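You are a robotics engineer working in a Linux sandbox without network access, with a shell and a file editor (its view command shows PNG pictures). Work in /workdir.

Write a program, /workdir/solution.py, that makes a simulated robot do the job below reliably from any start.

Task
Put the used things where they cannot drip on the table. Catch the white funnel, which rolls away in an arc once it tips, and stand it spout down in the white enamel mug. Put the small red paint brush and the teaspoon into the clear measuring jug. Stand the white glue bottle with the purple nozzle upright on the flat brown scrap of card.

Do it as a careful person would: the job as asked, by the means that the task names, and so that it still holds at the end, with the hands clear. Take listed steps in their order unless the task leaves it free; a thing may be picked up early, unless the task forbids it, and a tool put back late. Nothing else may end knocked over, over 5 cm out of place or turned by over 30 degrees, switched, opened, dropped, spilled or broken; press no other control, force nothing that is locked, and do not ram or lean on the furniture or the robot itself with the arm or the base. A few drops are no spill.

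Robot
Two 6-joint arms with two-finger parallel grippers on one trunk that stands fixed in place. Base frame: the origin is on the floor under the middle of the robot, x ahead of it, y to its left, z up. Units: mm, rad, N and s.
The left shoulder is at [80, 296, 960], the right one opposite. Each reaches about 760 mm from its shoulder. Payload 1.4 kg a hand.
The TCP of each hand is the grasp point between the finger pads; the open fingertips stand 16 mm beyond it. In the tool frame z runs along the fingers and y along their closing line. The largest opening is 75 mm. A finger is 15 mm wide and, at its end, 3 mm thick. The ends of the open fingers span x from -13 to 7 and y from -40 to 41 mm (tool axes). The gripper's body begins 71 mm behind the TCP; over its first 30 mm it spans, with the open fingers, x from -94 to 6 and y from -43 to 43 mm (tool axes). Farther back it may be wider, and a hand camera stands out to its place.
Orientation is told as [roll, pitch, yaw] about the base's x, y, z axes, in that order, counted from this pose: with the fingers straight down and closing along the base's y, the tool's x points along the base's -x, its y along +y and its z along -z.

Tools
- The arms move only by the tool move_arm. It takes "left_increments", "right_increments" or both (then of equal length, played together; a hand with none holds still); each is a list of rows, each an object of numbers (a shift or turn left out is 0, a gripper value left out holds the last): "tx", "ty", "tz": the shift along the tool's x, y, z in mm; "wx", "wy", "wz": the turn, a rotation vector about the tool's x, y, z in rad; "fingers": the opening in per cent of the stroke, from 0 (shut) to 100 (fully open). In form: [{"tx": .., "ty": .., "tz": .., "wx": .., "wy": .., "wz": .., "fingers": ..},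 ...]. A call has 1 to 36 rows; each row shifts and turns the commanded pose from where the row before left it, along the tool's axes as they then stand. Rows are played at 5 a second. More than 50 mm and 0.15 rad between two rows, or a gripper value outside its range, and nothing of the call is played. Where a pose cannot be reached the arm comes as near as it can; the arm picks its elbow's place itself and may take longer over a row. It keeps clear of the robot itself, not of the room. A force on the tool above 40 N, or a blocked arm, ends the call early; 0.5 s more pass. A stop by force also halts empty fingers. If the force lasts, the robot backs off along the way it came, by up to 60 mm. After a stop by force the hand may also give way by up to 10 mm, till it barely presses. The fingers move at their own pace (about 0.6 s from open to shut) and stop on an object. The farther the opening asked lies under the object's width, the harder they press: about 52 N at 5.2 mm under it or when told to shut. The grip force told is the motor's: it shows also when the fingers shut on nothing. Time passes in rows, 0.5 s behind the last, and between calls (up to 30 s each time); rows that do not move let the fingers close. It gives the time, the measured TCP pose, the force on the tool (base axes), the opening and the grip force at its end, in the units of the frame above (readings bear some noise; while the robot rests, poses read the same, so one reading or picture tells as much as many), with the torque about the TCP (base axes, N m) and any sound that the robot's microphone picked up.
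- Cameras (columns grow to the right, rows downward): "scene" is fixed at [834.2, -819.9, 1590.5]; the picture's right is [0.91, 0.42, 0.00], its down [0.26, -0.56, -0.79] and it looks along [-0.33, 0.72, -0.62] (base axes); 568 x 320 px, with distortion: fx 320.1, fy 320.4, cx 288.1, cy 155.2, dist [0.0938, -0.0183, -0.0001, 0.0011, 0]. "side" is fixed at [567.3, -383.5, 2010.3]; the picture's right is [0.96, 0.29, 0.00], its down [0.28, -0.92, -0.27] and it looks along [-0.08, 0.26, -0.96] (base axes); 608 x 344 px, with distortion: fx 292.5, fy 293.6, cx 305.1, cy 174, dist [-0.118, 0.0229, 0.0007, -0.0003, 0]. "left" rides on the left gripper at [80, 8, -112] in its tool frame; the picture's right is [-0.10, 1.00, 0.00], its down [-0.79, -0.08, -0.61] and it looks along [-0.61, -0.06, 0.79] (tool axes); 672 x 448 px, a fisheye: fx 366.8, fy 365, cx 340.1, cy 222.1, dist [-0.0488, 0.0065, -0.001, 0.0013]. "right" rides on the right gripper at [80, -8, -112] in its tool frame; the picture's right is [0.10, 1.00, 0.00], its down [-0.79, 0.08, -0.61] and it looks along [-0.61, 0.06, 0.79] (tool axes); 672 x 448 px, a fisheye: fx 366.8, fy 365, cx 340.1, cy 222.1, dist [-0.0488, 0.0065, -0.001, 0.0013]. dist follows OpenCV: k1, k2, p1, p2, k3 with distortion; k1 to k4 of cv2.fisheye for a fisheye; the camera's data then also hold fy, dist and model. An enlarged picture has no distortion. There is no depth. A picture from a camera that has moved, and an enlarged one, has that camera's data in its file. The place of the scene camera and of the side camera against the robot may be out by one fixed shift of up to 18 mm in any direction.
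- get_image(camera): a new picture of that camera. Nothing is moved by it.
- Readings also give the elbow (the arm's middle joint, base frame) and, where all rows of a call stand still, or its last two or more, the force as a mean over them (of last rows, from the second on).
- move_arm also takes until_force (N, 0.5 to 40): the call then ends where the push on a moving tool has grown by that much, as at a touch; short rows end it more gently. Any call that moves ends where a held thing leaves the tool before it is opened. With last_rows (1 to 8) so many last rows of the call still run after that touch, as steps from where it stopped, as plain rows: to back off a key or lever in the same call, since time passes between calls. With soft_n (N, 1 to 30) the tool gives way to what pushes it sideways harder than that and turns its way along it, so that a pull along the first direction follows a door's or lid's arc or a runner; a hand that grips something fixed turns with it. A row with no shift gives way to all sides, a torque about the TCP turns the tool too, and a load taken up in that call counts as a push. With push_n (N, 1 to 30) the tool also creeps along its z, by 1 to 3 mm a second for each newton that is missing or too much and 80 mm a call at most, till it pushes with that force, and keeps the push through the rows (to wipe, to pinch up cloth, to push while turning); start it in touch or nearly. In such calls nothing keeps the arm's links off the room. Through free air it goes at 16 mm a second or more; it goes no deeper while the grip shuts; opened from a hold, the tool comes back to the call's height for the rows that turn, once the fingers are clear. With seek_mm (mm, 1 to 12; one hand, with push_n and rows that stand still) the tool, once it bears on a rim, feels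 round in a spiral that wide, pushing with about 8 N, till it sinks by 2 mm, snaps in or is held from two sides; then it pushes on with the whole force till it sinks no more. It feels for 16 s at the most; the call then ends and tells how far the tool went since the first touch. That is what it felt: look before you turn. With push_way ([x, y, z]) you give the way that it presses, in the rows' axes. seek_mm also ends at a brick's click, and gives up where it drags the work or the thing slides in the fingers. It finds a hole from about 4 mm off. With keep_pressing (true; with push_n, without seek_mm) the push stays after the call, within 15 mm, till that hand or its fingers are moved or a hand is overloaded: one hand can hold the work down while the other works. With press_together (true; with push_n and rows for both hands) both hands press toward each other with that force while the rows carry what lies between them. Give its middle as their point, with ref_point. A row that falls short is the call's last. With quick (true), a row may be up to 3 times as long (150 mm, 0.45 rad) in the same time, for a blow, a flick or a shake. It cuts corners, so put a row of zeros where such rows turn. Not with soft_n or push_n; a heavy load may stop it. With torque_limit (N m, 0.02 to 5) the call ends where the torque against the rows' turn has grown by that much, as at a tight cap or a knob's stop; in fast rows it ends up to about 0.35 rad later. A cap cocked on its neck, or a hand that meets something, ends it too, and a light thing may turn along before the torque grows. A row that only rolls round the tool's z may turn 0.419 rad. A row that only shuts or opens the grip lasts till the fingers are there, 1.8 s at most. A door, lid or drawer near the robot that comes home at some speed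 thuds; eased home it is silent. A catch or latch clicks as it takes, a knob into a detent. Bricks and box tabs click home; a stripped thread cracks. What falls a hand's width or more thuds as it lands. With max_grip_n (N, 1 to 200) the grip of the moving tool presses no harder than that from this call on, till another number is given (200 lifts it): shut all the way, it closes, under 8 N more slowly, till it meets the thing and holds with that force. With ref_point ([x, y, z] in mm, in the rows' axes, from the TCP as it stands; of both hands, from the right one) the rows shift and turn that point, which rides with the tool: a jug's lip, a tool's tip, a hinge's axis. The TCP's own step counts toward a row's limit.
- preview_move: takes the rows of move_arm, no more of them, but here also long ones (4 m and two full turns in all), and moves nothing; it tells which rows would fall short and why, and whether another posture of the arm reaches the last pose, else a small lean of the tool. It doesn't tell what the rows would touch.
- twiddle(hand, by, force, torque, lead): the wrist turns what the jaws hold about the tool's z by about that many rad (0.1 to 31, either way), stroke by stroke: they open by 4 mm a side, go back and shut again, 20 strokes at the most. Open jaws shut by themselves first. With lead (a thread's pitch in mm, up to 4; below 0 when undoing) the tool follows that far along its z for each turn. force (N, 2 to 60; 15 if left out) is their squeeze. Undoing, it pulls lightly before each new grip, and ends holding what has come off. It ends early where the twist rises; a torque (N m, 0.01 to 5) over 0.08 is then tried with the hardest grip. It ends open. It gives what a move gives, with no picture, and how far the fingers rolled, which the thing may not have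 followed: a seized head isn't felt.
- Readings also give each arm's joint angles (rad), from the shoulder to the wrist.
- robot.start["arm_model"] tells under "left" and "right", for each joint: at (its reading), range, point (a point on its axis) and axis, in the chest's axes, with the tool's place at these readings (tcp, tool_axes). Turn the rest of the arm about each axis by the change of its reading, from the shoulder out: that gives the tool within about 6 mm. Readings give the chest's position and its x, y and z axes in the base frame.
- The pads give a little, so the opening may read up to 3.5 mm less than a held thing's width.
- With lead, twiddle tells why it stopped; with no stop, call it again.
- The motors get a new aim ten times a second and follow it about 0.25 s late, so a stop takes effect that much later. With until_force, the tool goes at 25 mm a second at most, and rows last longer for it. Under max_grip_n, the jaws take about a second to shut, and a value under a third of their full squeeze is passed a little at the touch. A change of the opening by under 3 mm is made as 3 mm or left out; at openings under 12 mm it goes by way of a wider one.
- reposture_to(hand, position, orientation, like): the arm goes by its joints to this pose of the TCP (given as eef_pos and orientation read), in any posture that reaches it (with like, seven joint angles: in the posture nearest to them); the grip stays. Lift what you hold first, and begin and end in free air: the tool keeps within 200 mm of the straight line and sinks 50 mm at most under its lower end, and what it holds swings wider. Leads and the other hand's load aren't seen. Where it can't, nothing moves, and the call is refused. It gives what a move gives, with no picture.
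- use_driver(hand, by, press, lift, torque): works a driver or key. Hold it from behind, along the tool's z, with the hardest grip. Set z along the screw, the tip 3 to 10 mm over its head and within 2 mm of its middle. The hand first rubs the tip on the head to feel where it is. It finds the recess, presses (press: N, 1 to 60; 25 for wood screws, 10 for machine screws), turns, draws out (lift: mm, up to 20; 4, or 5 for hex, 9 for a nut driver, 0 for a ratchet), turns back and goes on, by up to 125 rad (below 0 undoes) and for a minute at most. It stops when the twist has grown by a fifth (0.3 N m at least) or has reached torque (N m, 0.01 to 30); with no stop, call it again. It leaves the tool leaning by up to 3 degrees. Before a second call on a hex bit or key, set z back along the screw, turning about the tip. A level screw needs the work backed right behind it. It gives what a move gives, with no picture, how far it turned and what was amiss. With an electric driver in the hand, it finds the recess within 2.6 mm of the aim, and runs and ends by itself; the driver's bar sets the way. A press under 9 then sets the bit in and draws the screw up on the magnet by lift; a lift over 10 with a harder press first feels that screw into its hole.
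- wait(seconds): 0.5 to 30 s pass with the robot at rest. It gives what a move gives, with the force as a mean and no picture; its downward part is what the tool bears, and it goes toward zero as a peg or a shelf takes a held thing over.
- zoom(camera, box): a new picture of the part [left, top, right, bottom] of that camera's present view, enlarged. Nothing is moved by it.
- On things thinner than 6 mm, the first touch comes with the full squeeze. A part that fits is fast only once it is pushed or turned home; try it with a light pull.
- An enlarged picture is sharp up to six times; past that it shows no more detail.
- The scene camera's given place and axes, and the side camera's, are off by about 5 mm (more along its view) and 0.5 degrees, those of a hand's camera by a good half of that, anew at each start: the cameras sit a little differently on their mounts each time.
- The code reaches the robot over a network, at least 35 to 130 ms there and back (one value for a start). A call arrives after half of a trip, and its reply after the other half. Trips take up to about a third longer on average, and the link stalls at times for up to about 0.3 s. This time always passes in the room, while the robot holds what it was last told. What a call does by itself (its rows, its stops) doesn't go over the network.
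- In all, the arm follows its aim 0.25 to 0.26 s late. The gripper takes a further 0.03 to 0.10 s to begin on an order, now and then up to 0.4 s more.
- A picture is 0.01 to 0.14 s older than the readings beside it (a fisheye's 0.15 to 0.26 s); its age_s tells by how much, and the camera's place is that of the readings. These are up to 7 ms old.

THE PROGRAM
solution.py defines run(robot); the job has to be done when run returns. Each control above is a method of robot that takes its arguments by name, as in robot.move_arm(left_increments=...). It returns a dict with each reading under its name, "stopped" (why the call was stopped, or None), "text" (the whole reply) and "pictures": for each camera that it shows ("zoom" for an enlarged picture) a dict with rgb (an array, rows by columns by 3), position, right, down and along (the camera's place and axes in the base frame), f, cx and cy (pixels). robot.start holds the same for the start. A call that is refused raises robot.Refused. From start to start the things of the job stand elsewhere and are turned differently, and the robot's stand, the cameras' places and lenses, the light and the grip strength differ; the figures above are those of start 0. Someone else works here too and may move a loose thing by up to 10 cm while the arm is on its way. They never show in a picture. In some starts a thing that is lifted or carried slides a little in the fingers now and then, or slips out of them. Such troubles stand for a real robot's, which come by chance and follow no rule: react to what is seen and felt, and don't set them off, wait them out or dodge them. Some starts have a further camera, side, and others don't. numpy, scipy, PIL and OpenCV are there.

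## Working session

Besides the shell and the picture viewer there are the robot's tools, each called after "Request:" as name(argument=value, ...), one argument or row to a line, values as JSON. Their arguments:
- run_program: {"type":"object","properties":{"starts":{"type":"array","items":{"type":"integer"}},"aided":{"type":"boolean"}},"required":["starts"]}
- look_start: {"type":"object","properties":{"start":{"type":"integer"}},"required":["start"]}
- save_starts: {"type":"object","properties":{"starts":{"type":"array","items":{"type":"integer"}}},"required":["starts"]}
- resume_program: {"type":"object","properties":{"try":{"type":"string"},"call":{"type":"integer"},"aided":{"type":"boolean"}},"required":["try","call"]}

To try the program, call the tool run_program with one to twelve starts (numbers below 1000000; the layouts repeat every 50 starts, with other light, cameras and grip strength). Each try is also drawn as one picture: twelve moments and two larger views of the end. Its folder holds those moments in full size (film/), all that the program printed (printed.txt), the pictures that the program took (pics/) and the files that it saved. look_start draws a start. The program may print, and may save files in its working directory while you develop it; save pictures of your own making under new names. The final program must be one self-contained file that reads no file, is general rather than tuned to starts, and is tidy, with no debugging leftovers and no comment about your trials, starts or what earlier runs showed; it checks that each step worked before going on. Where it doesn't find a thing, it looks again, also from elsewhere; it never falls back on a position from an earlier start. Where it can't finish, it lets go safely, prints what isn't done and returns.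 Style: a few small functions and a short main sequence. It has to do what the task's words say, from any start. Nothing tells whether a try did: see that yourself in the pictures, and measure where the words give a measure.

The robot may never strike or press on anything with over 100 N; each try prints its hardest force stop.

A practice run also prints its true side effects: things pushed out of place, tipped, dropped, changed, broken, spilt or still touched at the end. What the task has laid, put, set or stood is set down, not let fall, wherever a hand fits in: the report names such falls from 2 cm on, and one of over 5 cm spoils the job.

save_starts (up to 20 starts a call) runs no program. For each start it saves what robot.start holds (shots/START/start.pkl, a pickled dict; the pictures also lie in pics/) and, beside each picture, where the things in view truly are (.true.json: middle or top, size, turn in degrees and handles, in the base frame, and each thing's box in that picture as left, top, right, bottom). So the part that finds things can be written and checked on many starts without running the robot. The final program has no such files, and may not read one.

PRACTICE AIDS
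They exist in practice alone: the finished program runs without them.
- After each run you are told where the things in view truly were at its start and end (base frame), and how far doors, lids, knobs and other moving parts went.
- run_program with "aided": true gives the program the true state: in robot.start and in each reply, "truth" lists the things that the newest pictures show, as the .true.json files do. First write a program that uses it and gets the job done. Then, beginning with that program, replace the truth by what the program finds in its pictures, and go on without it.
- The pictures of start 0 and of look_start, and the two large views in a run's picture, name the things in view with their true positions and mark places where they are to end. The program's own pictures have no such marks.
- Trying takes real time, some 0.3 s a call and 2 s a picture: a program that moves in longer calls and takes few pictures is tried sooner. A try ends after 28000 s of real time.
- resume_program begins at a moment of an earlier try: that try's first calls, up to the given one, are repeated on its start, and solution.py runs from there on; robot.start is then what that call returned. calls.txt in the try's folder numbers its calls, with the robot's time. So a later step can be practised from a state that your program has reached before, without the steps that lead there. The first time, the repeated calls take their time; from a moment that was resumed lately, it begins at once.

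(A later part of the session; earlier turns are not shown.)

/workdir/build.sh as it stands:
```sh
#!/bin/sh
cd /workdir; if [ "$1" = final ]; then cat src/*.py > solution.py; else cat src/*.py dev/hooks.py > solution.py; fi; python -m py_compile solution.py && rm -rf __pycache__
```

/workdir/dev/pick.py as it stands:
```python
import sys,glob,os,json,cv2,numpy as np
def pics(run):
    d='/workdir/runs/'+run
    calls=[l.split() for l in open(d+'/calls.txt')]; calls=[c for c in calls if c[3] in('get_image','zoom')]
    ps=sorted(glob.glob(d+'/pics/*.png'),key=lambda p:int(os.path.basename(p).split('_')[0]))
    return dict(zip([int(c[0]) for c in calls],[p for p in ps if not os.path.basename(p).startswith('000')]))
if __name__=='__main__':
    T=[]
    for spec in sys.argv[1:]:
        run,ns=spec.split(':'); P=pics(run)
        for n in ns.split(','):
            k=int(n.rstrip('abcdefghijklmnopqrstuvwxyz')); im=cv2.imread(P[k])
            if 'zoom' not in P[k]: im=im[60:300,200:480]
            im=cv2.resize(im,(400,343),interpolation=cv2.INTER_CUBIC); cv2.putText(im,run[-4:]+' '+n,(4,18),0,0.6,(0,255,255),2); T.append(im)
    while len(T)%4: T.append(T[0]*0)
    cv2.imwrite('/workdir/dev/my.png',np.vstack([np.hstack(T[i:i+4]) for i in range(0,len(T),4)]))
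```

Request:
run_program(
  starts=[6190,6184,6159,6164],
)

```text
start 6190: the program ran to its end; ended at 459 s after 344 calls; force stops 0; side effects: none; picture: runs/071_start6190/film.png
truly, at the start (base frame, mm): funnel middle [429.0, 61.0, 942.0], turned -167.0 degrees; enamel mug middle [519.0, 230.0, 920.0], turned 130.0 degrees; paint brush middle [379.0, -446.0, 887.0], turned -55.0 degrees; measuring jug middle [666.0, -287.0, 952.0], turned 84.0 degrees; teaspoon middle [448.0, -146.0, 887.0], turned 15.0 degrees; glue bottle middle [380.0, 170.0, 967.0], turned 10.0 degrees; scrap card middle [679.0, 90.0, 881.0], turned -90.0 degrees; sanding block middle [430.0, -650.0, 895.0], turned -90.0 degrees
truly, at the end (base frame, mm): funnel middle [429.0, 61.0, 942.0], turned -167.0 degrees; enamel mug middle [519.0, 230.0, 920.0], turned 130.0 degrees; paint brush middle [379.0, -446.0, 887.0], turned -55.0 degrees; measuring jug middle [666.0, -287.0, 952.0], turned 84.0 degrees; teaspoon middle [668.0, -302.0, 937.0], turned -154.0 degrees; glue bottle middle [380.0, 170.0, 967.0], turned 10.0 degrees; scrap card middle [679.0, 90.0, 881.0], turned -90.0 degrees; sanding block middle [430.0, -650.0, 895.0], turned -90.0 degrees
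truly, parts that move: cooler latch turns from 0 (shut) to 90 (open) degrees: -0 at the start, -0 to -0 on the way, -0 at the end; tool case clasp turns from 0 (shut) to 75 (open) degrees: 0 at the start, 0 to 0 on the way, 0 at the end; tool case lid turns from 0 (shut) to 105 (open) degrees: -0 at the start, -0 to -0 on the way, -0 at the end; plain end carrying handle turns from 0 (shut) to 168 (open) degrees: -0 at the start, -0 to -0 on the way, -0 at the end
g spoon - the right arm stopped: stopped in row 6 (right hand): the held thing left the tool; the commanded pose is now the measured one

start 6184: the program ran to its end; ended at 244 s after 188 calls; force stops 0; side effects: none; picture: runs/071_start6184/film.png
truly, at the start (base frame, mm): funnel middle [591.0, 16.0, 942.0], turned 97.0 degrees; enamel mug middle [593.0, 319.0, 920.0], turned -168.0 degrees; paint brush middle [428.0, -361.0, 887.0], turned -61.0 degrees; measuring jug middle [641.0, -178.0, 952.0], turned -105.0 degrees; teaspoon middle [432.0, -17.0, 887.0], turned 179.0 degrees; glue bottle middle [454.0, 170.0, 967.0], turned -104.0 degrees; scrap card middle [729.0, 140.0, 881.0], turned -90.0 degrees; sanding block middle [480.0, -600.0, 895.0], turned -90.0 degrees
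truly, at the end (base frame, mm): funnel middle [591.0, 16.0, 942.0], turned 97.0 degrees; enamel mug middle [593.0, 319.0, 920.0], turned -168.0 degrees; paint brush middle [428.0, -361.0, 887.0], turned -61.0 degrees; measuring jug middle [641.0, -178.0, 952.0], turned -105.0 degrees; teaspoon middle [661.0, -161.0, 944.0], turned -179.0 degrees; glue bottle middle [454.0, 170.0, 967.0], turned -104.0 degrees; scrap card middle [729.0, 140.0, 881.0], turned -90.0 degrees; sanding block middle [480.0, -600.0, 895.0], turned -90.0 degrees
truly, parts that move: cooler latch turns from 0 (shut) to 90 (open) degrees: -0 at the start, -0 to -0 on the way, -0 at the end; plain end carrying handle turns from 0 (shut) to 168 (open) degrees: -0 at the start, -0 to -0 on the way, -0 at the end; drain end carrying handle turns from 0 (shut) to 168 (open) degrees: -0 at the start, -0 to -0 on the way, -0 at the end

start 6159: the program ran to its end; ended at 641 s after 569 calls; force stops 0; side effects: none; picture: runs/071_start6159/film.png
truly, at the start (base frame, mm): funnel middle [570.0, 71.0, 942.0], turned 9.0 degrees; enamel mug middle [580.0, 258.0, 920.0], turned 85.0 degrees; paint brush middle [447.0, -193.0, 887.0], turned -94.0 degrees; measuring jug middle [506.0, -362.0, 952.0], turned -5.0 degrees; teaspoon middle [575.0, -123.0, 887.0], turned -110.0 degrees; glue bottle middle [408.0, 179.0, 967.0], turned 110.0 degrees; scrap card middle [729.0, 140.0, 881.0], turned -90.0 degrees; sanding block middle [480.0, -600.0, 895.0], turned -90.0 degrees
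truly, at the end (base frame, mm): funnel middle [531.0, 137.0, 942.0], turned 7.0 degrees; enamel mug middle [580.0, 258.0, 920.0], turned 85.0 degrees; paint brush middle [447.0, -193.0, 887.0], turned -94.0 degrees; measuring jug middle [506.0, -362.0, 952.0], turned -5.0 degrees; teaspoon middle [494.0, -373.0, 940.0], turned 146.0 degrees; glue bottle middle [408.0, 179.0, 967.0], turned 110.0 degrees; scrap card middle [729.0, 140.0, 881.0], turned -90.0 degrees; sanding block middle [480.0, -600.0, 895.0], turned -90.0 degrees
truly, parts that move: cooler latch turns from 0 (shut) to 90 (open) degrees: -0 at the start, -0 to -0 on the way, -0 at the end; tool case clasp turns from 0 (shut) to 75 (open) degrees: 0 at the start, 0 to 0 on the way, 0 at the end; plain end carrying handle turns from 0 (shut) to 168 (open) degrees: -0 at the start, -0 to -0 on the way, -0 at the end
g spoon - the fingers missed the spoon

start 6164: the program ran to its end; ended at 800 s after 617 calls; force stops 0; side effects: none; picture: runs/071_start6164/film.png
truly, at the start (base frame, mm): funnel middle [593.0, -55.0, 942.0], turned -4.0 degrees; enamel mug middle [638.0, 316.0, 920.0], turned 71.0 degrees; paint brush middle [439.0, -358.0, 887.0], turned -99.0 degrees; measuring jug middle [671.0, -320.0, 952.0], turned 143.0 degrees; teaspoon middle [431.0, -66.0, 887.0], turned -171.0 degrees; glue bottle middle [502.0, 238.0, 967.0], turned -177.0 degrees; scrap card middle [729.0, 40.0, 881.0], turned -90.0 degrees; sanding block middle [480.0, -700.0, 895.0], turned -90.0 degrees
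truly, at the end (base frame, mm): funnel middle [595.0, -54.0, 942.0], turned -5.0 degrees; enamel mug middle [638.0, 316.0, 920.0], turned 71.0 degrees; paint brush middle [439.0, -358.0, 887.0], turned -99.0 degrees; measuring jug middle [670.0, -322.0, 952.0], turned 144.0 degrees; teaspoon middle [673.0, -331.0, 940.0], turned 19.0 degrees; glue bottle middle [502.0, 238.0, 967.0], turned -177.0 degrees; scrap card middle [729.0, 40.0, 881.0], turned -90.0 degrees
truly, parts that move: cooler latch turns from 0 (shut) to 90 (open) degrees: -0 at the start, -0 to -0 on the way, -0 at the end; tool case clasp turns from 0 (shut) to 75 (open) degrees: 0 at the start, 0 to 0 on the way, 0 at the end; plain end carrying handle turns from 0 (shut) to 168 (open) degrees: -0 at the start, -0 to -0 on the way, -0 at the end; tool case lid turns from 0 (shut) to 105 (open) degrees: -0 at the start, -0 to -0 on the way, -0 at the end; drain end carrying handle turns from 0 (shut) to 168 (open) degrees: -0 at the start, -0 to -0 on the way, -0 at the end
g spoon - the right arm stopped: stopped in row 3 (right hand): the held thing left the tool; the commanded pose is now the measured one
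g spoon - the right arm stopped: stopped in row 7 (right hand): the held thing left the tool; the commanded pose is now the measured one
g spoon - the spoon has moved
g spoon - the right arm stopped: stopped in row 10 (right hand): the held thing left the tool; the commanded pose is now the measured one
g spoon - something is in the way of the right arm
```

```bash
cd /workdir/runs; for s in 6164 6159 6190; do echo == $s; grep -E "plan spoon|TROUBLE|TAKE|fingers r 0|fingers l 0|hold spoon|locate spoon|SET_DOWN|RAKE|GIVE|IN_PLACE" 071_start$s/log.txt | cut -c1-210; done
```

```text
== 6164
  79  165    locate spoon 0.52 first 0.52 false 0.33 [412 -68.6 887] 
  79  174    locate spoon 0.53  moved 0.5 
  79  195  plan spoon left by_handle 50 19.13 tool z [0.7 0.1 -0.7] [0.3 -0.6 -0.7] down [422 -56.3 888] [0.4 -0.9 0.0]
  79  200  plan spoon right by_handle 50 26.98 tool z [0.3 0.0 -1.0] [-0.0 0.3 -1.0] down [496 -315 888] [-0.1 1.0 0.0]
  79  200 TAKE ('right', 'by_handle', None)
 117  211    locate spoon 0.61  moved 1.7 
 124  216    locate spoon 0.61  moved 0.8 
 130  218     fingers r 0 7.00
 134  220 !! TROUBLE in heed : the right arm stopped: stopped in row 3 (right hand): the held thing left the tool; the commanded pose is now the measured one
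 211  263    locate spoon 0.56 first 0.56 false 0.34 [435 -63.5 887] 
 211  276  plan spoon left by_handle 50 18.09 tool z [0.7 0.1 -0.7] [0.3 -0.6 -0.7] down [421 -54.8 888] [0.4 -0.9 0.0]
 211  281  plan spoon right by_handle 50 26.51 tool z [0.4 0.1 -0.9] [0.1 -0.4 -0.9] down [466 -143 888] [0.2 -1.0 0.0]
 211  282 TAKE ('right', 'by_handle', None)
 242  290    locate spoon 0.59  moved 0.3 
 248  294    locate spoon 0.59  moved 0.2 
 254  296     fingers r 0 6.80
 259  301    hold spoon w 6.80 m 0.26 0.40 0.36 0.28 0.39 0.64 0.52 0.38 0.25 0.26 0.19 0.66 change [-2.5 1.5 1.0] [0.1 1.5 0.3]  est tilt 93
 259  304  plan spoon right by_handle 50 30.54 tool z [0.4 0.1 -0.9] [0.1 -0.4 -0.9] down [450 -114 888] [0.3 -0.9 0.0]
 270  311    hold spoon w 6.80 m 0.49 0.48 0.54 0.53 0.61 0.56 0.40 0.34 0.35 0.00 0.00 0.71 change [4.1 0.4 1.6] [0.2 -0.8 0.3]  est tilt 89
 270  311 SET_DOWN ('right', 'by_handle', None)
 276  315    hold spoon w 6.80 m 0.45 0.43 0.45 0.56 0.56 0.53 0.55 0.38 0.27 0.26 0.29 0.70 change [0.6 -0.2 2.3] [-0.1 -0.1 0.1]  est tilt 90
 290  327    locate spoon 0.59  moved 1.8 
 290  332  plan spoon right by_handle jug -7.70 tool z [-0.0 0.3 -1.0] [0.9 0.3 -0.2] down [715 -318 915] [0.0 0.0 1.0]
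 290  338  plan spoon right by_handle 50 26.81 tool z [0.1 -0.1 -1.0] [0.0 -0.1 -1.0] down [493 -251 888] [-0.0 -1.0 0.0]
 290  338 TAKE ('right', 'by_handle', None)
 308  349    locate spoon 0.63  moved 2.3 
 315  355    locate spoon 0.63  moved 1.1 
 321  358     fingers r 0 6.60
 323  360 !! TROUBLE in heed : the right arm stopped: stopped in row 7 (right hand): the held thing left the tool; the commanded pose is now the measured one
 400  414    locate spoon 0.59 first 0.59 false 0.37 [477 -174 887] 
 400  419  plan spoon right by_handle jug 0.58 tool z [0.0 0.1 -1.0] [0.9 -0.3 -0.4] down [683 -328 910] [0.3 -0.1 0.9]
 400  419 TAKE ('right', 'by_handle', 'jug')
 420  431    locate spoon 0.63  moved 0.1 
 426  442    locate spoon 0.63 first 0.32 false 0.34 moved 53.2 
 426  442 !! TROUBLE in take : the spoon has moved
 442  455    locate spoon 0.68  moved 0.6 
 442  464  plan spoon right by_handle 50 25.55 tool z [0.1 -0.3 -1.0] [-0.0 -0.3 -1.0] down [502 -291 888] [-0.1 -1.0 0.0]
 442  465 TAKE ('right', 'by_handle', None)
 460  474    locate spoon 0.66  moved 2.4 
 465  479    locate spoon 0.68  moved 1.0 
 473  482     fingers r 0 7.00
 478  487    hold spoon w 7.00 m 0.32 0.46 0.49 0.51 0.61 0.66 0.69 0.66 0.50 0.47 0.49 0.75 change [1.7 1.3 -0.7] [0.2 -0.1 0.8]  est tilt 90
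 478  490  plan spoon right by_handle 50 30.80 tool z [0.1 -0.3 -1.0] [-0.0 -0.3 -1.0] down [502 -291 888] [-0.1 -1.0 0.0]
 487  496    hold spoon w 7.00 m 0.39 0.41 0.45 0.43 0.55 0.65 0.60 0.48 0.31 0.23 0.28 0.69 change [0.8 -0.3 -1.6] [-0.1 0.2 0.5]  est tilt 90
 487  496 SET_DOWN ('right', 'by_handle', None)
 492  501    hold spoon w 7.00 m 0.51 0.52 0.51 0.51 0.43 0.46 0.49 0.42 0.30 0.34 0.31 0.66 change [-0.3 -0.0 0.4] [-0.1 -0.5 0.2]  est tilt 90
 507  514    locate spoon 0.60  moved 1.0 
 507  519  plan spoon right by_handle jug -3.53 tool z [0.1 0.3 -1.0] [0.7 0.6 -0.4] down [703 -321 910] [0.0 0.1 1.0]
 507  519 TAKE ('right', 'by_handle', 'jug')
 521  527    locate spoon 0.57  moved 3.1 
 526  532    locate spoon 0.64  moved 1.3 
 532  534     fingers r 0 7.00
 537  540    hold spoon w 7.00 m 0.37 0.38 0.47 0.48 0.50 0.54 0.58 0.40 0.29 0.37 0.36 0.70 change [3.4 0.4 -0.1] [-0.6 0.4 1.2]  est tilt 90
 537  542  plan spoon right by_handle jug 26.93 tool z [0.1 0.3 -1.0] [0.8 -0.1 -0.5] down [684 -328 897] [0.2 -0.0 1.0]
 543  545 !! TROUBLE in heed : the right arm stopped: stopped in row 10 (right hand): the held thing left the tool; the commanded pose is now the measured one
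 619  611 IN_PLACE spoon False best 0.69  est tilt 86
 630  622    locate spoon 0.68  moved 1.6 
 630  628  plan spoon right by_handle 50 -23.57 tool z [0.5 -0.5 -0.7] [0.6 -0.5 -0.7] down [424 17.1 884] [0.6 -0.8 0.1]
 630  628 TAKE ('right', 'by_handle', None)
 644  636    locate spoon 0.72  moved 2.5 
 649  640    locate spoon 0.60  moved 1.9 
 657  644 !! TROUBLE in reach : something is in the way of the right arm
 668  655    locate spoon 0.69  moved 0.0 
 668  661  plan spoon right by_handle 50 -14.72 tool z [0.4 -0.5 -0.8] [0.5 -0.4 -0.8] down [420 19.1 884] [0.5 -0.8 0.1]
 668  661 TAKE ('right', 'by_handle', None)
 682  670    locate spoon 0.68  moved 5.9 
 686  675    locate spoon 0.66  moved 5.9 
 691  678     fingers r 0 6.80
 697  686    hold spoon w 6.80 m 0.36 0.38 0.42 0.52 0.58 0.60 0.59 0.55 0.44 0.41 0.49 0.74 change [-0.3 1.8 3.4] [0.1 -1.0 0.2]  est tilt 85
 697  688  plan spoon right by_handle 50 22.59 tool z [0.5 -0.5 -0.8] [0.5 -0.4 -0.8] down [420 19.7 884] [0.5 -0.8 0.1]
 710  699    hold spoon w 6.80 m 0.47 0.51 0.48 0.50 0.56 0.60 0.66 0.66 0.69 0.52 0.65 0.67 change [0.7 0.8 2.0] [-0.1 0.1 0.0]  est tilt 86
 710  699 SET_DOWN ('right', 'by_handle', None)
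 717  706    hold spoon w 6.80 m 0.51 0.51 0.53 0.55 0.52 0.49 0.56 0.56 0.57 0.53 0.50 0.60 change [-1.3 -0.4 -0.6] [0.2 -0.6 0.2]  est tilt 85
 731  720    locate spoon 0.55  moved 3.7 
 731  726  plan spoon right by_handle jug -12.80 tool z [-0.0 0.3 -0.9] [0.8 0.4 -0.4] down [709 -327 900] [0.0 0.1 1.0]
 731  726 TAKE ('right', 'by_handle', 'jug')
 746  735    locate spoon 0.62  moved 4.8 
 751  740    locate spoon 0.58  moved 1.6 
 756  742     fingers r 0 7.20
 761  747    hold spoon w 7.20 m 0.48 0.44 0.40 0.57 0.57 0.64 0.65 0.44 0.35 0.34 0.38 0.64 change [-0.2 1.6 3.4] [-0.0 0.1 -0.4]  est tilt 86
 761  749  plan spoon right by_handle jug 12.97 tool z [-0.0 0.3 -0.9] [0.9 0.3 -0.4] down [717 -314 905] [0.0 0.0 1.0]
 774  758    hold spoon w 7.20 m 0.29 0.27 0.35 0.38 0.42 0.49 0.43 0.37 0.24 0.24 0.23 0.45 change [-3.8 0.5 3.1] [0.2 -0.7 -1.0]  est tilt 11
 774  758 SET_DOWN ('right', 'by_handle', 'jug')
 799  782 IN_PLACE spoon True best 0.31  est tilt 40
== 6159
  80  180    locate spoon 0.68 first 0.68 false 0.39 [571 -129 887] 
  80  189    locate spoon 0.68  moved 0.0 
  80  199  plan spoon right by_handle 50 16.25 tool z [0.2 0.6 -0.7] [0.3 -0.6 -0.7] down [477 -139 888] [0.4 -0.9 0.0]
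  80  199 TAKE ('right', 'by_handle', None)
 121  212    locate spoon 0.69  moved 1.6 
 125  217    locate spoon 0.70  moved 1.4 
 133  221     fingers r 0 6.80
 139  228    hold spoon w 6.80 m 0.24 0.27 0.45 0.48 0.47 0.67 0.65 0.48 0.45 0.43 0.39 0.77 change [1.5 -1.5 -0.7] [0.2 0.6 -0.2]  est tilt 91
 139  231  plan spoon right by_handle 50 21.56 tool z [0.2 0.6 -0.7] [0.3 -0.6 -0.7] down [479 -143 888] [0.4 -0.9 0.0]
 152  242    hold spoon w 6.80 m 0.23 0.35 0.19 0.35 0.38 0.41 0.44 0.43 0.26 0.19 0.17 0.79 change [-0.4 -0.3 -1.6] [-0.1 -0.4 -0.1]  est tilt 90
 152  242 SET_DOWN ('right', 'by_handle', None)
 158  249    hold spoon w 6.80 m 0.32 0.34 0.31 0.22 0.42 0.36 0.39 0.27 0.18 0.26 0.20 0.75 change [0.2 0.4 1.0] [-0.2 0.3 -0.2]  est tilt 90
 173  265    locate spoon 0.65  moved 8.7 
 173  276  plan spoon right by_handle 50 11.40 tool z [0.3 -0.6 -0.7] [0.5 -0.5 -0.7] down [425 -2.4 888] [0.7 -0.7 0.0]
 173  277 TAKE ('right', 'by_handle', None)
 190  289    locate spoon 0.67  moved 5.8 
 196  295    locate spoon 0.56  moved 4.4 
 201  299     fingers r 0 6.50
 206  305    hold spoon w 6.50 m 0.25 0.18 0.21 0.45 0.48 0.53 0.52 0.40 0.32 0.33 0.24 0.78 change [-0.9 -0.8 -0.7] [-0.5 -0.1 -0.6]  est tilt 90
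 206  307  plan spoon right by_handle 50 17.80 tool z [0.3 -0.6 -0.7] [0.5 -0.5 -0.7] down [424 -1.5 888] [0.7 -0.7 0.0]
 214  315    hold spoon w 6.50 m 0.26 0.27 0.27 0.32 0.27 0.28 0.37 0.36 0.24 0.31 0.26 0.76 change [0.6 0.2 0.2] [-0.2 0.3 -0.4]  est tilt 91
 214  315 SET_DOWN ('right', 'by_handle', None)
 219  322    hold spoon w 6.50 m 0.39 0.34 0.42 0.46 0.37 0.34 0.37 0.36 0.34 0.34 0.38 0.48 change [0.0 0.7 3.2] [-0.4 -9.9 -0.6]  est tilt 80
 236  341    locate spoon 0.60  moved 7.0 
 236  348  plan spoon right by_handle jug -16.13 tool z [0.0 0.4 -0.9] [0.7 -0.4 -0.6] down [495 -336 899] [0.2 -0.3 0.9]
 236  353  plan spoon left by_handle 50 -11.40 tool z [0.4 -0.5 -0.7] [0.5 -0.5 -0.7] down [400 104 889] [0.7 -0.7 0.0]
 236  358  plan spoon right by_handle 50 -10.37 tool z [0.2 -0.2 -0.9] [0.2 -0.2 -0.9] down [476 -62.4 888] [0.6 -0.8 0.0]
 236  358 TAKE ('right', 'by_handle', None)
 264  378    locate spoon 0.65  moved 1.3 
 268  383    locate spoon 0.67  moved 1.7 
 275  388     fingers r 0 6.80
 280  394    hold spoon w 6.80 m 0.17 0.28 0.24 0.32 0.31 0.32 0.37 0.28 0.37 0.31 0.37 0.64 change [1.8 -2.5 2.8] [0.3 0.3 -0.1]  est tilt 90
 280  396  plan spoon right by_handle 50 -3.80 tool z [0.3 -0.2 -0.9] [0.2 -0.2 -0.9] down [478 -59.5 888] [0.6 -0.8 0.0]
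 288  404    hold spoon w 6.80 m 0.32 0.19 0.25 0.31 0.38 0.49 0.49 0.35 0.39 0.32 0.41 0.66 change [2.2 -0.0 -1.1] [0.1 -0.2 -0.2]  est tilt 90
 288  404 SET_DOWN ('right', 'by_handle', None)
 293  411    hold spoon w 6.80 m 0.24 0.27 0.46 0.46 0.48 0.48 0.52 0.46 0.47 0.40 0.42 0.67 change [1.6 0.1 0.3] [-0.0 0.0 -0.1]  est tilt 90
 311  429    locate spoon 0.65  moved 0.2 
 311  436  plan spoon right by_handle jug -24.05 tool z [0.1 0.5 -0.9] [0.6 -0.5 -0.6] down [508 -348 898] [0.1 -0.2 1.0]
 311  436 TAKE ('right', 'by_handle', 'jug')
 328  450    locate spoon 0.63  moved 1.4 
 333  457    locate spoon 0.62  moved 0.2 
 338  461     fingers r 0 0.00
 338  461 !! TROUBLE in take : the fingers missed the spoon
 350  476    locate spoon 0.64  moved 8.7 
 350  480  plan spoon right by_handle jug -33.31 tool z [0.2 0.4 -0.9] [0.6 -0.6 -0.5] down [507 -328 899] [0.1 -0.4 0.9]
 350  485  plan spoon right by_handle 50 -19.26 tool z [0.5 -0.4 -0.7] [0.6 -0.3 -0.7] down [371 69.9 888] [0.8 -0.5 0.0]
 350  485 TAKE ('right', 'by_handle', None)
 368  499    locate spoon 0.74  moved 4.8 
 374  506    locate spoon 0.75  moved 3.0 
 379  509     fingers r 0 6.50
 384  516    hold spoon w 6.50 m 0.43 0.36 0.38 0.40 0.40 0.32 0.33 0.39 0.33 0.33 0.38 0.80 change [0.7 -2.9 -1.4] [-1.0 0.6 -1.7]  est tilt 91
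 384  519  plan spoon right by_handle 50 -3.23 tool z [0.5 -0.4 -0.7] [-0.1 0.7 -0.7] down [452 -6.5 888] [-0.2 1.0 0.0]
 398  531    hold spoon w 6.50 m 0.27 0.29 0.53 0.47 0.58 0.71 0.65 0.58 0.47 0.35 0.32 0.74 change [1.8 0.1 -0.0] [0.2 1.5 0.0]  est tilt 92
 398  531 SET_DOWN ('right', 'by_handle', None)
 403  538    hold spoon w 6.50 m 0.29 0.31 0.38 0.41 0.56 0.64 0.56 0.47 0.38 0.41 0.29 0.72 change [-0.3 -0.3 -0.4] [0.2 -0.3 0.1]  est tilt 90
 420  556    locate spoon 0.62  moved 3.1 
 420  567  plan spoon left by_handle 50 -76.01 tool z [0.3 0.2 -0.9] [0.2 0.3 -0.9] down [494 27.3 888] [-0.5 0.9 0.0]
 420  571  plan spoon right by_handle 50 -9.68 tool z [-0.1 0.7 -0.7] [0.3 -0.6 -0.7] down [522 -191 888] [0.5 -0.8 0.0]
 420  571 TAKE ('right', 'by_handle', None)
 444  596    locate spoon 0.67  moved 0.8 
 449  602    locate spoon 0.69  moved 0.5 
 455  607     fingers r 0 6.10
 460  614    hold spoon w 6.10 m 0.29 0.30 0.38 0.52 0.45 0.69 0.58 0.43 0.41 0.34 0.38 0.74 change [1.3 -0.3 -1.7] [-0.1 0.9 -0.3]  est tilt 91
 460  617  plan spoon right by_handle 50 -3.26 tool z [-0.1 0.7 -0.7] [0.3 -0.6 -0.7] down [522 -194 888] [0.5 -0.8 0.0]
 475  630    hold spoon w 6.10 m 0.40 0.32 0.33 0.42 0.44 0.43 0.35 0.39 0.33 0.36 0.30 0.80 change [-0.2 -1.3 -0.7] [0.4 -0.6 0.3]  est tilt 89
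 475  630 SET_DOWN ('right', 'by_handle', None)
 481  638    hold spoon w 6.10 m 0.39 0.41 0.45 0.45 0.47 0.45 0.36 0.41 0.37 0.39 0.38 0.78 change [-0.9 0.1 -0.7] [0.2 -0.9 0.2]  est tilt 89
 498  657    locate spoon 0.69  moved 3.6 
 498  664  plan spoon right by_handle 50 -43.60 tool z [0.3 -0.6 -0.7] [0.7 -0.0 -0.7] down [490 -54.1 888] [1.0 -0.0 0.0]
 498  664 TAKE ('right', 'by_handle', None)
 516  682    locate spoon 0.73  moved 4.0 
 520  689    locate spoon 0.75  moved 1.5 
 525  693     fingers r 0 6.80
 531  702    hold spoon w 6.80 m 0.31 0.30 0.24 0.32 0.35 0.55 0.43 0.36 0.34 0.35 0.25 0.79 change [0.6 -1.2 -1.1] [-0.3 -0.1 -0.2]  est tilt 90
 531  704  plan spoon right by_handle 50 -27.04 tool z [0.3 -0.6 -0.7] [-0.3 0.6 -0.7] down [465 -84.5 888] [-0.5 0.9 0.0]
 546  720    hold spoon w 6.80 m 0.41 0.38 0.47 0.56 0.54 0.59 0.50 0.54 0.45 0.36 0.35 0.67 change [1.9 0.0 0.4] [0.1 -0.1 -0.3]  est tilt 90
 546  720 SET_DOWN ('right', 'by_handle', None)
 553  728    hold spoon w 6.80 m 0.27 0.44 0.43 0.48 0.42 0.49 0.53 0.48 0.27 0.27 0.24 0.75 change [0.3 -0.4 0.0] [0.1 0.2 0.1]  est tilt 90
 570  749    locate spoon 0.59  moved 3.7 
 570  756  plan spoon right by_handle jug -3.81 tool z [0.1 0.0 -1.0] [0.6 0.6 -0.5] down [485 -374 899] [0.3 0.4 0.9]
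 570  756 TAKE ('right', 'by_handle', 'jug')
 587  769    locate spoon 0.64  moved 0.0 
 592  775    locate spoon 0.69  moved 0.3 
 597  778     fingers r 0 7.20
 602  785    hold spoon w 7.20 m 0.39 0.41 0.46 0.50 0.55 0.54 0.52 0.37 0.48 0.47 0.45 0.70 change [0.6 -2.2 0.9] [0.1 0.7 0.3]  est tilt 91
 602  787  plan spoon right by_handle jug 20.20 tool z [0.1 0.0 -1.0] [0.6 -0.5 -0.6] down [457 -345 900] [0.5 -0.3 0.8]
 617  799    hold spoon w 7.20 m 0.19 0.21 0.24 0.34 0.40 0.45 0.40 0.38 0.41 0.39 0.33 0.39 change [0.0 -0.0 0.0] [0.0 -0.0 -0.0]  est tilt 22
 617  800 SET_DOWN ('right', 'by_handle', 'jug')
 640  828 IN_PLACE spoon True best 0.40  est tilt 45
== 6190
  84  170    locate spoon 0.64 first 0.64 false 0.33 [469 -137 887] 
  84  179    locate spoon 0.64  moved 0.1 
  84  194  plan spoon left by_handle 50 -21.12 tool z [0.7 -0.0 -0.7] [0.1 -0.7 -0.7] down [481 -176 888] [-0.5 0.9 0.0]
  84  197  plan spoon right by_handle 50 26.82 tool z [0.1 -0.0 -1.0] [0.0 0.1 -1.0] down [450 -107 888] [0.3 -1.0 0.0]
  84  197 TAKE ('right', 'by_handle', None)
 122  208    locate spoon 0.70  moved 2.5 
 128  213    locate spoon 0.72  moved 4.0 
 136  215     fingers r 0 6.60
 141  221    hold spoon w 6.60 m 0.00 0.30 0.58 0.57 0.58 0.60 0.55 0.56 0.54 0.58 0.56 0.67 change [-1.1 0.2 -1.0] [0.0 -0.6 -0.4]  est tilt 91
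 141  222  plan spoon right by_handle 50 31.19 tool z [0.1 -0.0 -1.0] [0.0 0.1 -1.0] down [490 -291 888] [-0.1 -1.0 0.0]
 150  229    hold spoon w 6.60 m 0.00 0.26 0.41 0.49 0.50 0.56 0.59 0.58 0.56 0.48 0.42 0.61 change [-1.5 0.0 0.7] [-0.1 -0.5 -0.5]  est tilt 90
 150  229 SET_DOWN ('right', 'by_handle', None)
 158  235    hold spoon w 6.60 m 0.24 0.31 0.35 0.35 0.35 0.42 0.49 0.48 0.36 0.33 0.38 0.57 change [-0.4 -0.7 0.2] [0.1 -0.9 -0.2]  est tilt 91
 175  249    locate spoon 0.63  moved 1.7 
 175  252  plan spoon right by_handle jug 16.62 tool z [0.1 0.2 -1.0] [0.8 0.3 -0.5] down [669 -296 901] [0.3 0.1 0.9]
 175  252 TAKE ('right', 'by_handle', 'jug')
 189  259    locate spoon 0.64  moved 2.4 
 196  264    locate spoon 0.66  moved 1.0 
 203  267     fingers r 0 7.30
 209  273    hold spoon w 7.30 m 0.36 0.37 0.48 0.57 0.57 0.63 0.64 0.52 0.40 0.34 0.30 0.69 change [3.6 -0.0 0.3] [0.3 0.5 -0.6]  est tilt 91
 209  276  plan spoon right by_handle jug 26.71 tool z [0.1 0.2 -1.0] [0.8 0.2 -0.6] down [659 -295 892] [0.4 0.1 0.9]
 213  278 !! TROUBLE in heed : the right arm stopped: stopped in row 6 (right hand): the held thing left the tool; the commanded pose is now the measured one
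 295  333    locate spoon 0.62 first 0.62 false 0.40 [485 -360 887] 
 295  336  plan spoon right by_handle jug -7.54 tool z [0.1 0.0 -1.0] [0.8 -0.3 -0.4] down [665 -286 917] [0.4 -0.2 0.9]
 295  339  plan spoon right by_handle 50 26.27 tool z [0.1 -0.1 -1.0] [0.1 -0.0 -1.0] down [394 -21.1 888] [0.5 -0.9 0.0]
 295  339 TAKE ('right', 'by_handle', None)
 317  351    locate spoon 0.63  moved 0.3 
 322  356    locate spoon 0.65  moved 2.4 
 328  359     fingers r 0 1.30
 334  365    hold spoon w 1.30 m 0.36 0.34 0.32 0.29 0.32 0.27 0.37 0.32 0.24 0.31 0.24 0.48 change [2.9 0.2 -2.9] [0.1 0.5 -0.1]  est tilt 90
 334  367  plan spoon right by_handle jug 8.22 tool z [0.0 -0.1 -1.0] [0.7 0.5 -0.5] down [647 -311 907] [0.5 0.3 0.8]
 347  377    hold spoon w 1.30 m 0.29 0.28 0.16 0.21 0.32 0.22 0.37 0.00 0.34 0.44 0.44 0.42 change [-0.0 -0.0 0.0] [0.0 20.6 0.0]  est tilt 39
 347  378  plan spoon right by_handle 50 29.92 tool z [0.8 0.5 -0.2] [0.2 -0.4 -0.9] down [422 -63.0 888] [0.4 -0.9 0.0]
 360  386    hold spoon w 1.30 m 0.34 0.33 0.26 0.28 0.30 0.31 0.30 0.33 0.22 0.24 0.22 0.47 change [4.7 0.4 0.8] [0.0 -0.3 0.2]  est tilt 90
 360  386 SET_DOWN ('right', 'by_handle', None)
 367  392    hold spoon w 1.30 m 0.32 0.40 0.51 0.32 0.33 0.36 0.34 0.33 0.29 0.22 0.18 0.50 change [-3.2 -1.2 -4.0] [-0.1 -14.0 -0.8]  est tilt 76
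 386  405    locate spoon 0.60  moved 15.5 
 386  410  plan spoon right by_handle jug -12.48 tool z [0.0 0.0 -1.0] [0.9 0.5 -0.2] down [681 -296 915] [0.2 0.1 1.0]
 386  410 TAKE ('right', 'by_handle', 'jug')
 400  415    locate spoon 0.68  moved 1.0 
 405  419    locate spoon 0.67  moved 0.4 
 410  420     fingers r 0 6.90
 416  426    hold spoon w 1.00 m 0.32 0.32 0.43 0.46 0.45 0.33 0.30 0.35 0.33 0.30 0.26 0.49 change [4.4 0.2 2.9] [0.0 -5.2 0.2]  est tilt 85
 416  427  plan spoon right by_handle jug 23.25 tool z [0.0 0.0 -1.0] [0.8 0.2 -0.6] down [642 -296 891] [0.5 0.1 0.8]
 430  436    hold spoon w 1.00 m 0.26 0.28 0.29 0.31 0.27 0.36 0.29 0.27 0.23 0.24 0.23 0.33 change [0.0 0.0 0.0] [0.0 -0.0 -0.0]  est tilt 7
 430  436 SET_DOWN ('right', 'by_handle', 'jug')
 457  462 IN_PLACE spoon True best 0.27  est tilt 48
```

```bash
cd /workdir; cp /tmp/src_068/*.py src/; ./build.sh final; cmp solution.py /tmp/solution_068.py && echo restored; echo '{}' > dev/test.json; cat dev/replay.py; ls runs/070_start6190 | head; ls /tmp/*.txt /tmp/replay* 2>/dev/null; ls dev
```

```text
restored
"""Rebuild looks of a final-build try from its pictures."""
from lib import *
class Replay:
    Refused=RuntimeError
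    def __init__(s,run):
        d='/workdir/runs/'+run; s.start=pickle.load(open('/workdir/shots/%s/start.pkl'%run.split('start')[1],'rb'))
        calls=[l.split() for l in open(d+'/calls.txt')]; calls=[c for c in calls if c[3] in('get_image','zoom')]
        ps=sorted(glob.glob(d+'/pics/*.png'),key=lambda p:int(os.path.basename(p).split('_')[0]))
        s.ps=dict(zip([int(c[0]) for c in calls],[p for p in ps if not os.path.basename(p).startswith('000')]))
        s.cell=S.Cell(s)
    def pic(s,n):
        p=s.ps[n]; j=json.load(open(p[:-3]+'json')); j['rgb']=np.ascontiguousarray(cv2.imread(p)[...,::-1]); return p.split('_')[-1][:-4],j
    def place(s,hand,j,width):
        a=s.cell.arms[hand]; P=picture_pose(j)@inv(a.given_mount)
        a.reply={hand+'_eef_pos':P[:3,3],hand+'_orientation':Rotation.from_matrix((P@DOWN)[:3,:3]).as_euler('xyz'),hand+'_grip_width':width}
    def parked(s):
        for h,a in s.cell.arms.items():
            P=forward(h,mirrored(h,PARKED)); a.reply={h+'_eef_pos':P[:3,3],h+'_orientation':Rotation.from_matrix((P@DOWN)[:3,:3]).as_euler('xyz'),h+'_grip_width':75}
    def wait(s,**k): return s._a.reply
    def get_image(s,camera): return {'pictures':{camera:s._j}}
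    def views(s,a,b,widths={},survey=False):
        P=[s.pic(n) for n in range(a,b+1) if n in s.ps]; V=[]; c=s.cell
        if not survey:
            for k,j in P:
                if k!='zoom': s.place(k,j,widths.get(k,75))
        for k,j in P:
            if survey: s.parked()
            if k=='zoom':
                name=min(c.fixed,key=lambda n:norm(c.fixed[n][:3,3]-j['position'])); V.append(c.masked(S.View(j,name,c.fixed[name])))
            else:
                s.place(k,j,widths.get(k,75)); s._a,s._j=c.arms[k],j; V.append(c.hand_view(s._a))
        return V
    def first(s):
        ns=[n for n in s.ps if 'zoom' not in s.ps[n]][:10]; V=s.views(0,ns[-1],survey=True); c=s.cell
        f=[v for v in V if v.camera in c.fixed]; h=[v for v in V if v.camera not in c.fixed]
        c.fixed_views=lambda p:f; c.tour=lambda:h; s.parked(); return c.survey()
calls.txt
film
film.png
pics
printed.txt
solution.py
/tmp/b.txt
/tmp/f.txt
/tmp/h0.txt
/tmp/h1.txt
/tmp/h2.txt
/tmp/h3.txt
/tmp/i0.txt
/tmp/i1.txt
/tmp/o0.txt
/tmp/o1.txt
/tmp/p0.txt
/tmp/p1.txt
/tmp/p2.txt
/tmp/p_a.txt
/tmp/p_b.txt
/tmp/s0.txt
/tmp/s1.txt
/tmp/x.txt
__pycache__
cam.py
ed.py
ends.py
film.py
hooks.py
kin.py
lib.py
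looks.py
main_aided.py
main_survey.py
mkcache.py
my.png
pick.py
reg.py
replay.py
sheet.py
summ.py
t_6124.py
t_6124b.py
t_6124c.py
t_6124d.py
t_6138.py
t_6138b.py
t_6147.py
t_6147b.py
t_b.py
t_balls.py
t_c.py
t_crop.py
t_edge.py
t_entry.py
t_entry2.py
t_fit.py
t_flip.py
t_fused.py
t_handy.py
t_hb1.py
t_hb2.py
t_hb3.py
t_height.py
t_hold.py
t_holdbench.py
t_hull.py
t_in.py
t_in2.py
t_k.py
t_leave.py
t_model.py
t_opt.py
t_over.py
t_pivot.py
t_pivot2.py
t_pivot3.py
t_pivot4.py
t_pivot5.py
t_pivot6.py
t_plan.py
t_q.py
t_rank.py
t_rank2.py
t_route.py
t_route2.py
t_s.py
t_seek.py
t_seek2.py
t_settle.py
t_shape.py
t_shape2.py
t_shots.py
t_show.py
t_slides.py
t_slip.py
t_spin.py
t_spoonstat.py
t_wide.py
t_wide2.py
t_wide3.py
t_wide4.py
t_x.py
test.json
x_spoon.py
```

```bash
cd /workdir; python - <<'E'
L=[l.split() for l in open('runs/070_start6190/calls.txt')]
out=[];prev=None
for c in L:
    k={'move_arm':'M','wait':'w','get_image':'i','zoom':'z','reposture_to':'R'}[c[3]]
    if k=='M' and prev!='M': out.append('\n%s@%s:'%(c[0],c[1]))
    if k=='w' and prev=='M': out.append(' [%s]'%c[0])
    out.append(k); prev=k
s=''.join(out).split('\n')
print(' | '.join(s[22:]))
E
```

```text
151@233.5:MMM [154]wiwizzz | 161@241.5:MMMMMMM [168]wiwizzwiwizzzzzzzzzzzz | 190@269.2:MM [192]wiwizz | 198@277.8:MM [200]wiwizz | 206@283.6:MMMMM [211]wiwizz | 217@301.0:MM [219]wiwizz | 225@306.8:MM [227]wiwizz | 233@313.0:MMMMMMM [240]wiwizzzzzzzzzzzz | 256@337.4:MM [258]wiwizz | 264@347.4:M [265]wiwizz | 271@352.1:MMMM [275]wiwizz | 281@367.4:MMM [284]wiwizzzz | 292@375.5:MMMMMMMMMMM [303]wiwizzwiwizzzzzzzzzzzz | 325@417.9:MM [327]wiwizz | 333@426.4:MM [335]wiwizz | 341@432.2:MMMMMMMM [349]wiwizz | 355@450.2:MM [357]wiwizz | 363@456.0:MMM [366]wiwizz | 372@463.6:MMMMMMM [379]wiwizzzzzzzzzzzz | 395@486.8:MM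 [397]wiwizz | 403@496.7:M [404]wiwizz | 410@501.3:MMMMMM [416]wiwizz | 422@516.7:MMMMMzzzzzzzzzzzz | 439@533.4:M [440]wi | 442@537.9:M [443]wi | 445@544.1:M [446]wi | 448@550.8:M [449]wi | 451@554.4:M [452]wi | 454@561.8:MM [456]wi | 458@573.6:M [459]wi | 461@579.7:M [462]wi | 464@586.5:M [465]wi | 467@590.0:M [468]wi | 470@597.3:MMM [473]wiwizz | 479@617.4:MM [481]wiwizz | 487@623.2:MMMMMMM [494]wiwizz | 500@642.7:MMM [503]wiwizz | 509@650.5:MM [511]wiwizz | 517@657.2:MMMMMMM [524]wiwizzzzzzzzzzzz | 540@684.0:MM [542]wiwizz | 548@695.4:MM [550]wiwizz | 556@701.3:MMMMMMM [563]wiwizz | 569@718.2:MMMMMMzzzzzzzzzzzz | 587@737.7:M [588]wi | 590@742.3:M [591]wi | 593@748.5:M [594]wi | 596@755.3:M [597]wi | 599@759.0:M [600]wi | 602@766.3:MM [604]wi | 606@778.3:M [607]wi | 609@784.6:M [610]wi | 612@791.4:M [613]wi | 615@795.0:M [616]wi | 618@802.5:MMM [621]wiwizz | 627@834.1:M [628]wiwizz | 634@838.9:MMMMMM [640]wiwizz | 646@853.2:MM [648]wiwizz | 654@859.3:MMM [657]wiwizz | 663@867.4:MMMMMMM [670]wiwizzzzzzzzzzzz | 686@899.0:MM [688]wiwizz | 694@910.9:MM [696]wiwizz | 702@917.2:MMMMMMMM [710]wiwizzzzzzzzzzzz | 726@950.3:MM [728]wiwizz | 734@962.7:MM [736]wiwizz | 742@969.0:MMMMMMMM [750]wiwizz | 756@987.0:MMMMMzzzzzzzzzzzz | 773@1007.6:M [774]wi | 776@1012.2:M [777]wi | 779@1018.5:M [780]wi | 782@1025.3:M [783]wi | 785@1028.9:M [786]wi | 788@1036.3:MM [790]wi | 792@1048.2:M [793]wi | 795@1054.4:M [796]wi | 798@1061.2:M [799]wi | 801@1064.9:M [802]wi | 804@1072.3:MMM [807]wiwizz | 813@1102.8:MM [815]wiwizz | 821@1108.9:MMMMMMMM [829]wiwizzzzzzzzzzzz | 845@1142.4:MM [847]wiwizz | 853@1155.3:MMM [856]wiwizz | 862@1162.7:MMMMMMMMMM [872]wiwizzzzzzzzzzzz | 888@1197.8:MM [890]wiwizz | 896@1210.5:MM [898]wiwizz | 904@1216.5:MMMMMMMMM [913]wiwizzzzzzzzzzzz | 929@1258.2:MMM [932]wiwizz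 | 938@1269.0:M [939]wiwizz | 945@1273.7:MMMMMMM [952]wiwizz | 958@1289.5:MM [960]wiwizz | 966@1295.8:MMM [969]wiwizz | 975@1303.7:MMMMMMMM [983]wiwizzzzzzzzzzzz | 999@1340.4:MM [1001]wiwizz | 1007@1350.9:M [1008]wiwizz | 1014@1355.7:MMMMMM [1020]wiwizz | 1026@1372.1:MM [1028]wiwizz | 1034@1378.4:MMM [1037]wiwizz | 1043@1386.2:MMMMMMM [1050]wiwizzzzzzzzzzzz | 1066@1413.8:MM [1068]wiwizz | 1074@1424.1:MM [1076]wiwizz | 1082@1430.3:MMMMMMMMMzzzzzzzzzzzz | 1103@1455.8:M [1104]wi | 1106@1460.5:M [1107]wi | 1109@1466.7:M [1110]wi | 1112@1473.5:M [1113]wi | 1115@1477.1:M [1116]wi | 1118@1484.5:MM [1120]wi | 1122@1496.5:M [1123]wi | 1125@1502.8:M [1126]wi | 1128@1509.6:M [1129]wi | 1131@1513.2:M [1132]wi | 1134@1520.7:MMM [1137]wiwizz | 1143@1561.7:M [1144]wiwizz | 1150@1566.4:MMMMMMMMMM [1160]wiwizzzzzzzzzzzz | 1176@1601.4:MMM [1179]wiwizz | 1185@1611.9:M [1186]wiwizz | 1192@1616.5:MMMMMRRRRRRwiwizzRRRRRRRRRRRRwiwizzRRRRRwiwizzRRRRRRRR | 1246@1668.8:MMMMM [1251]wiwizz
```

```bash
cd /workdir/dev; export OMP_NUM_THREADS=1; python pick.py 070_start6190:699,700,701,731,818,819,820,850,859,860,861,893,901,902,903,935
```

```text
(no output)
```

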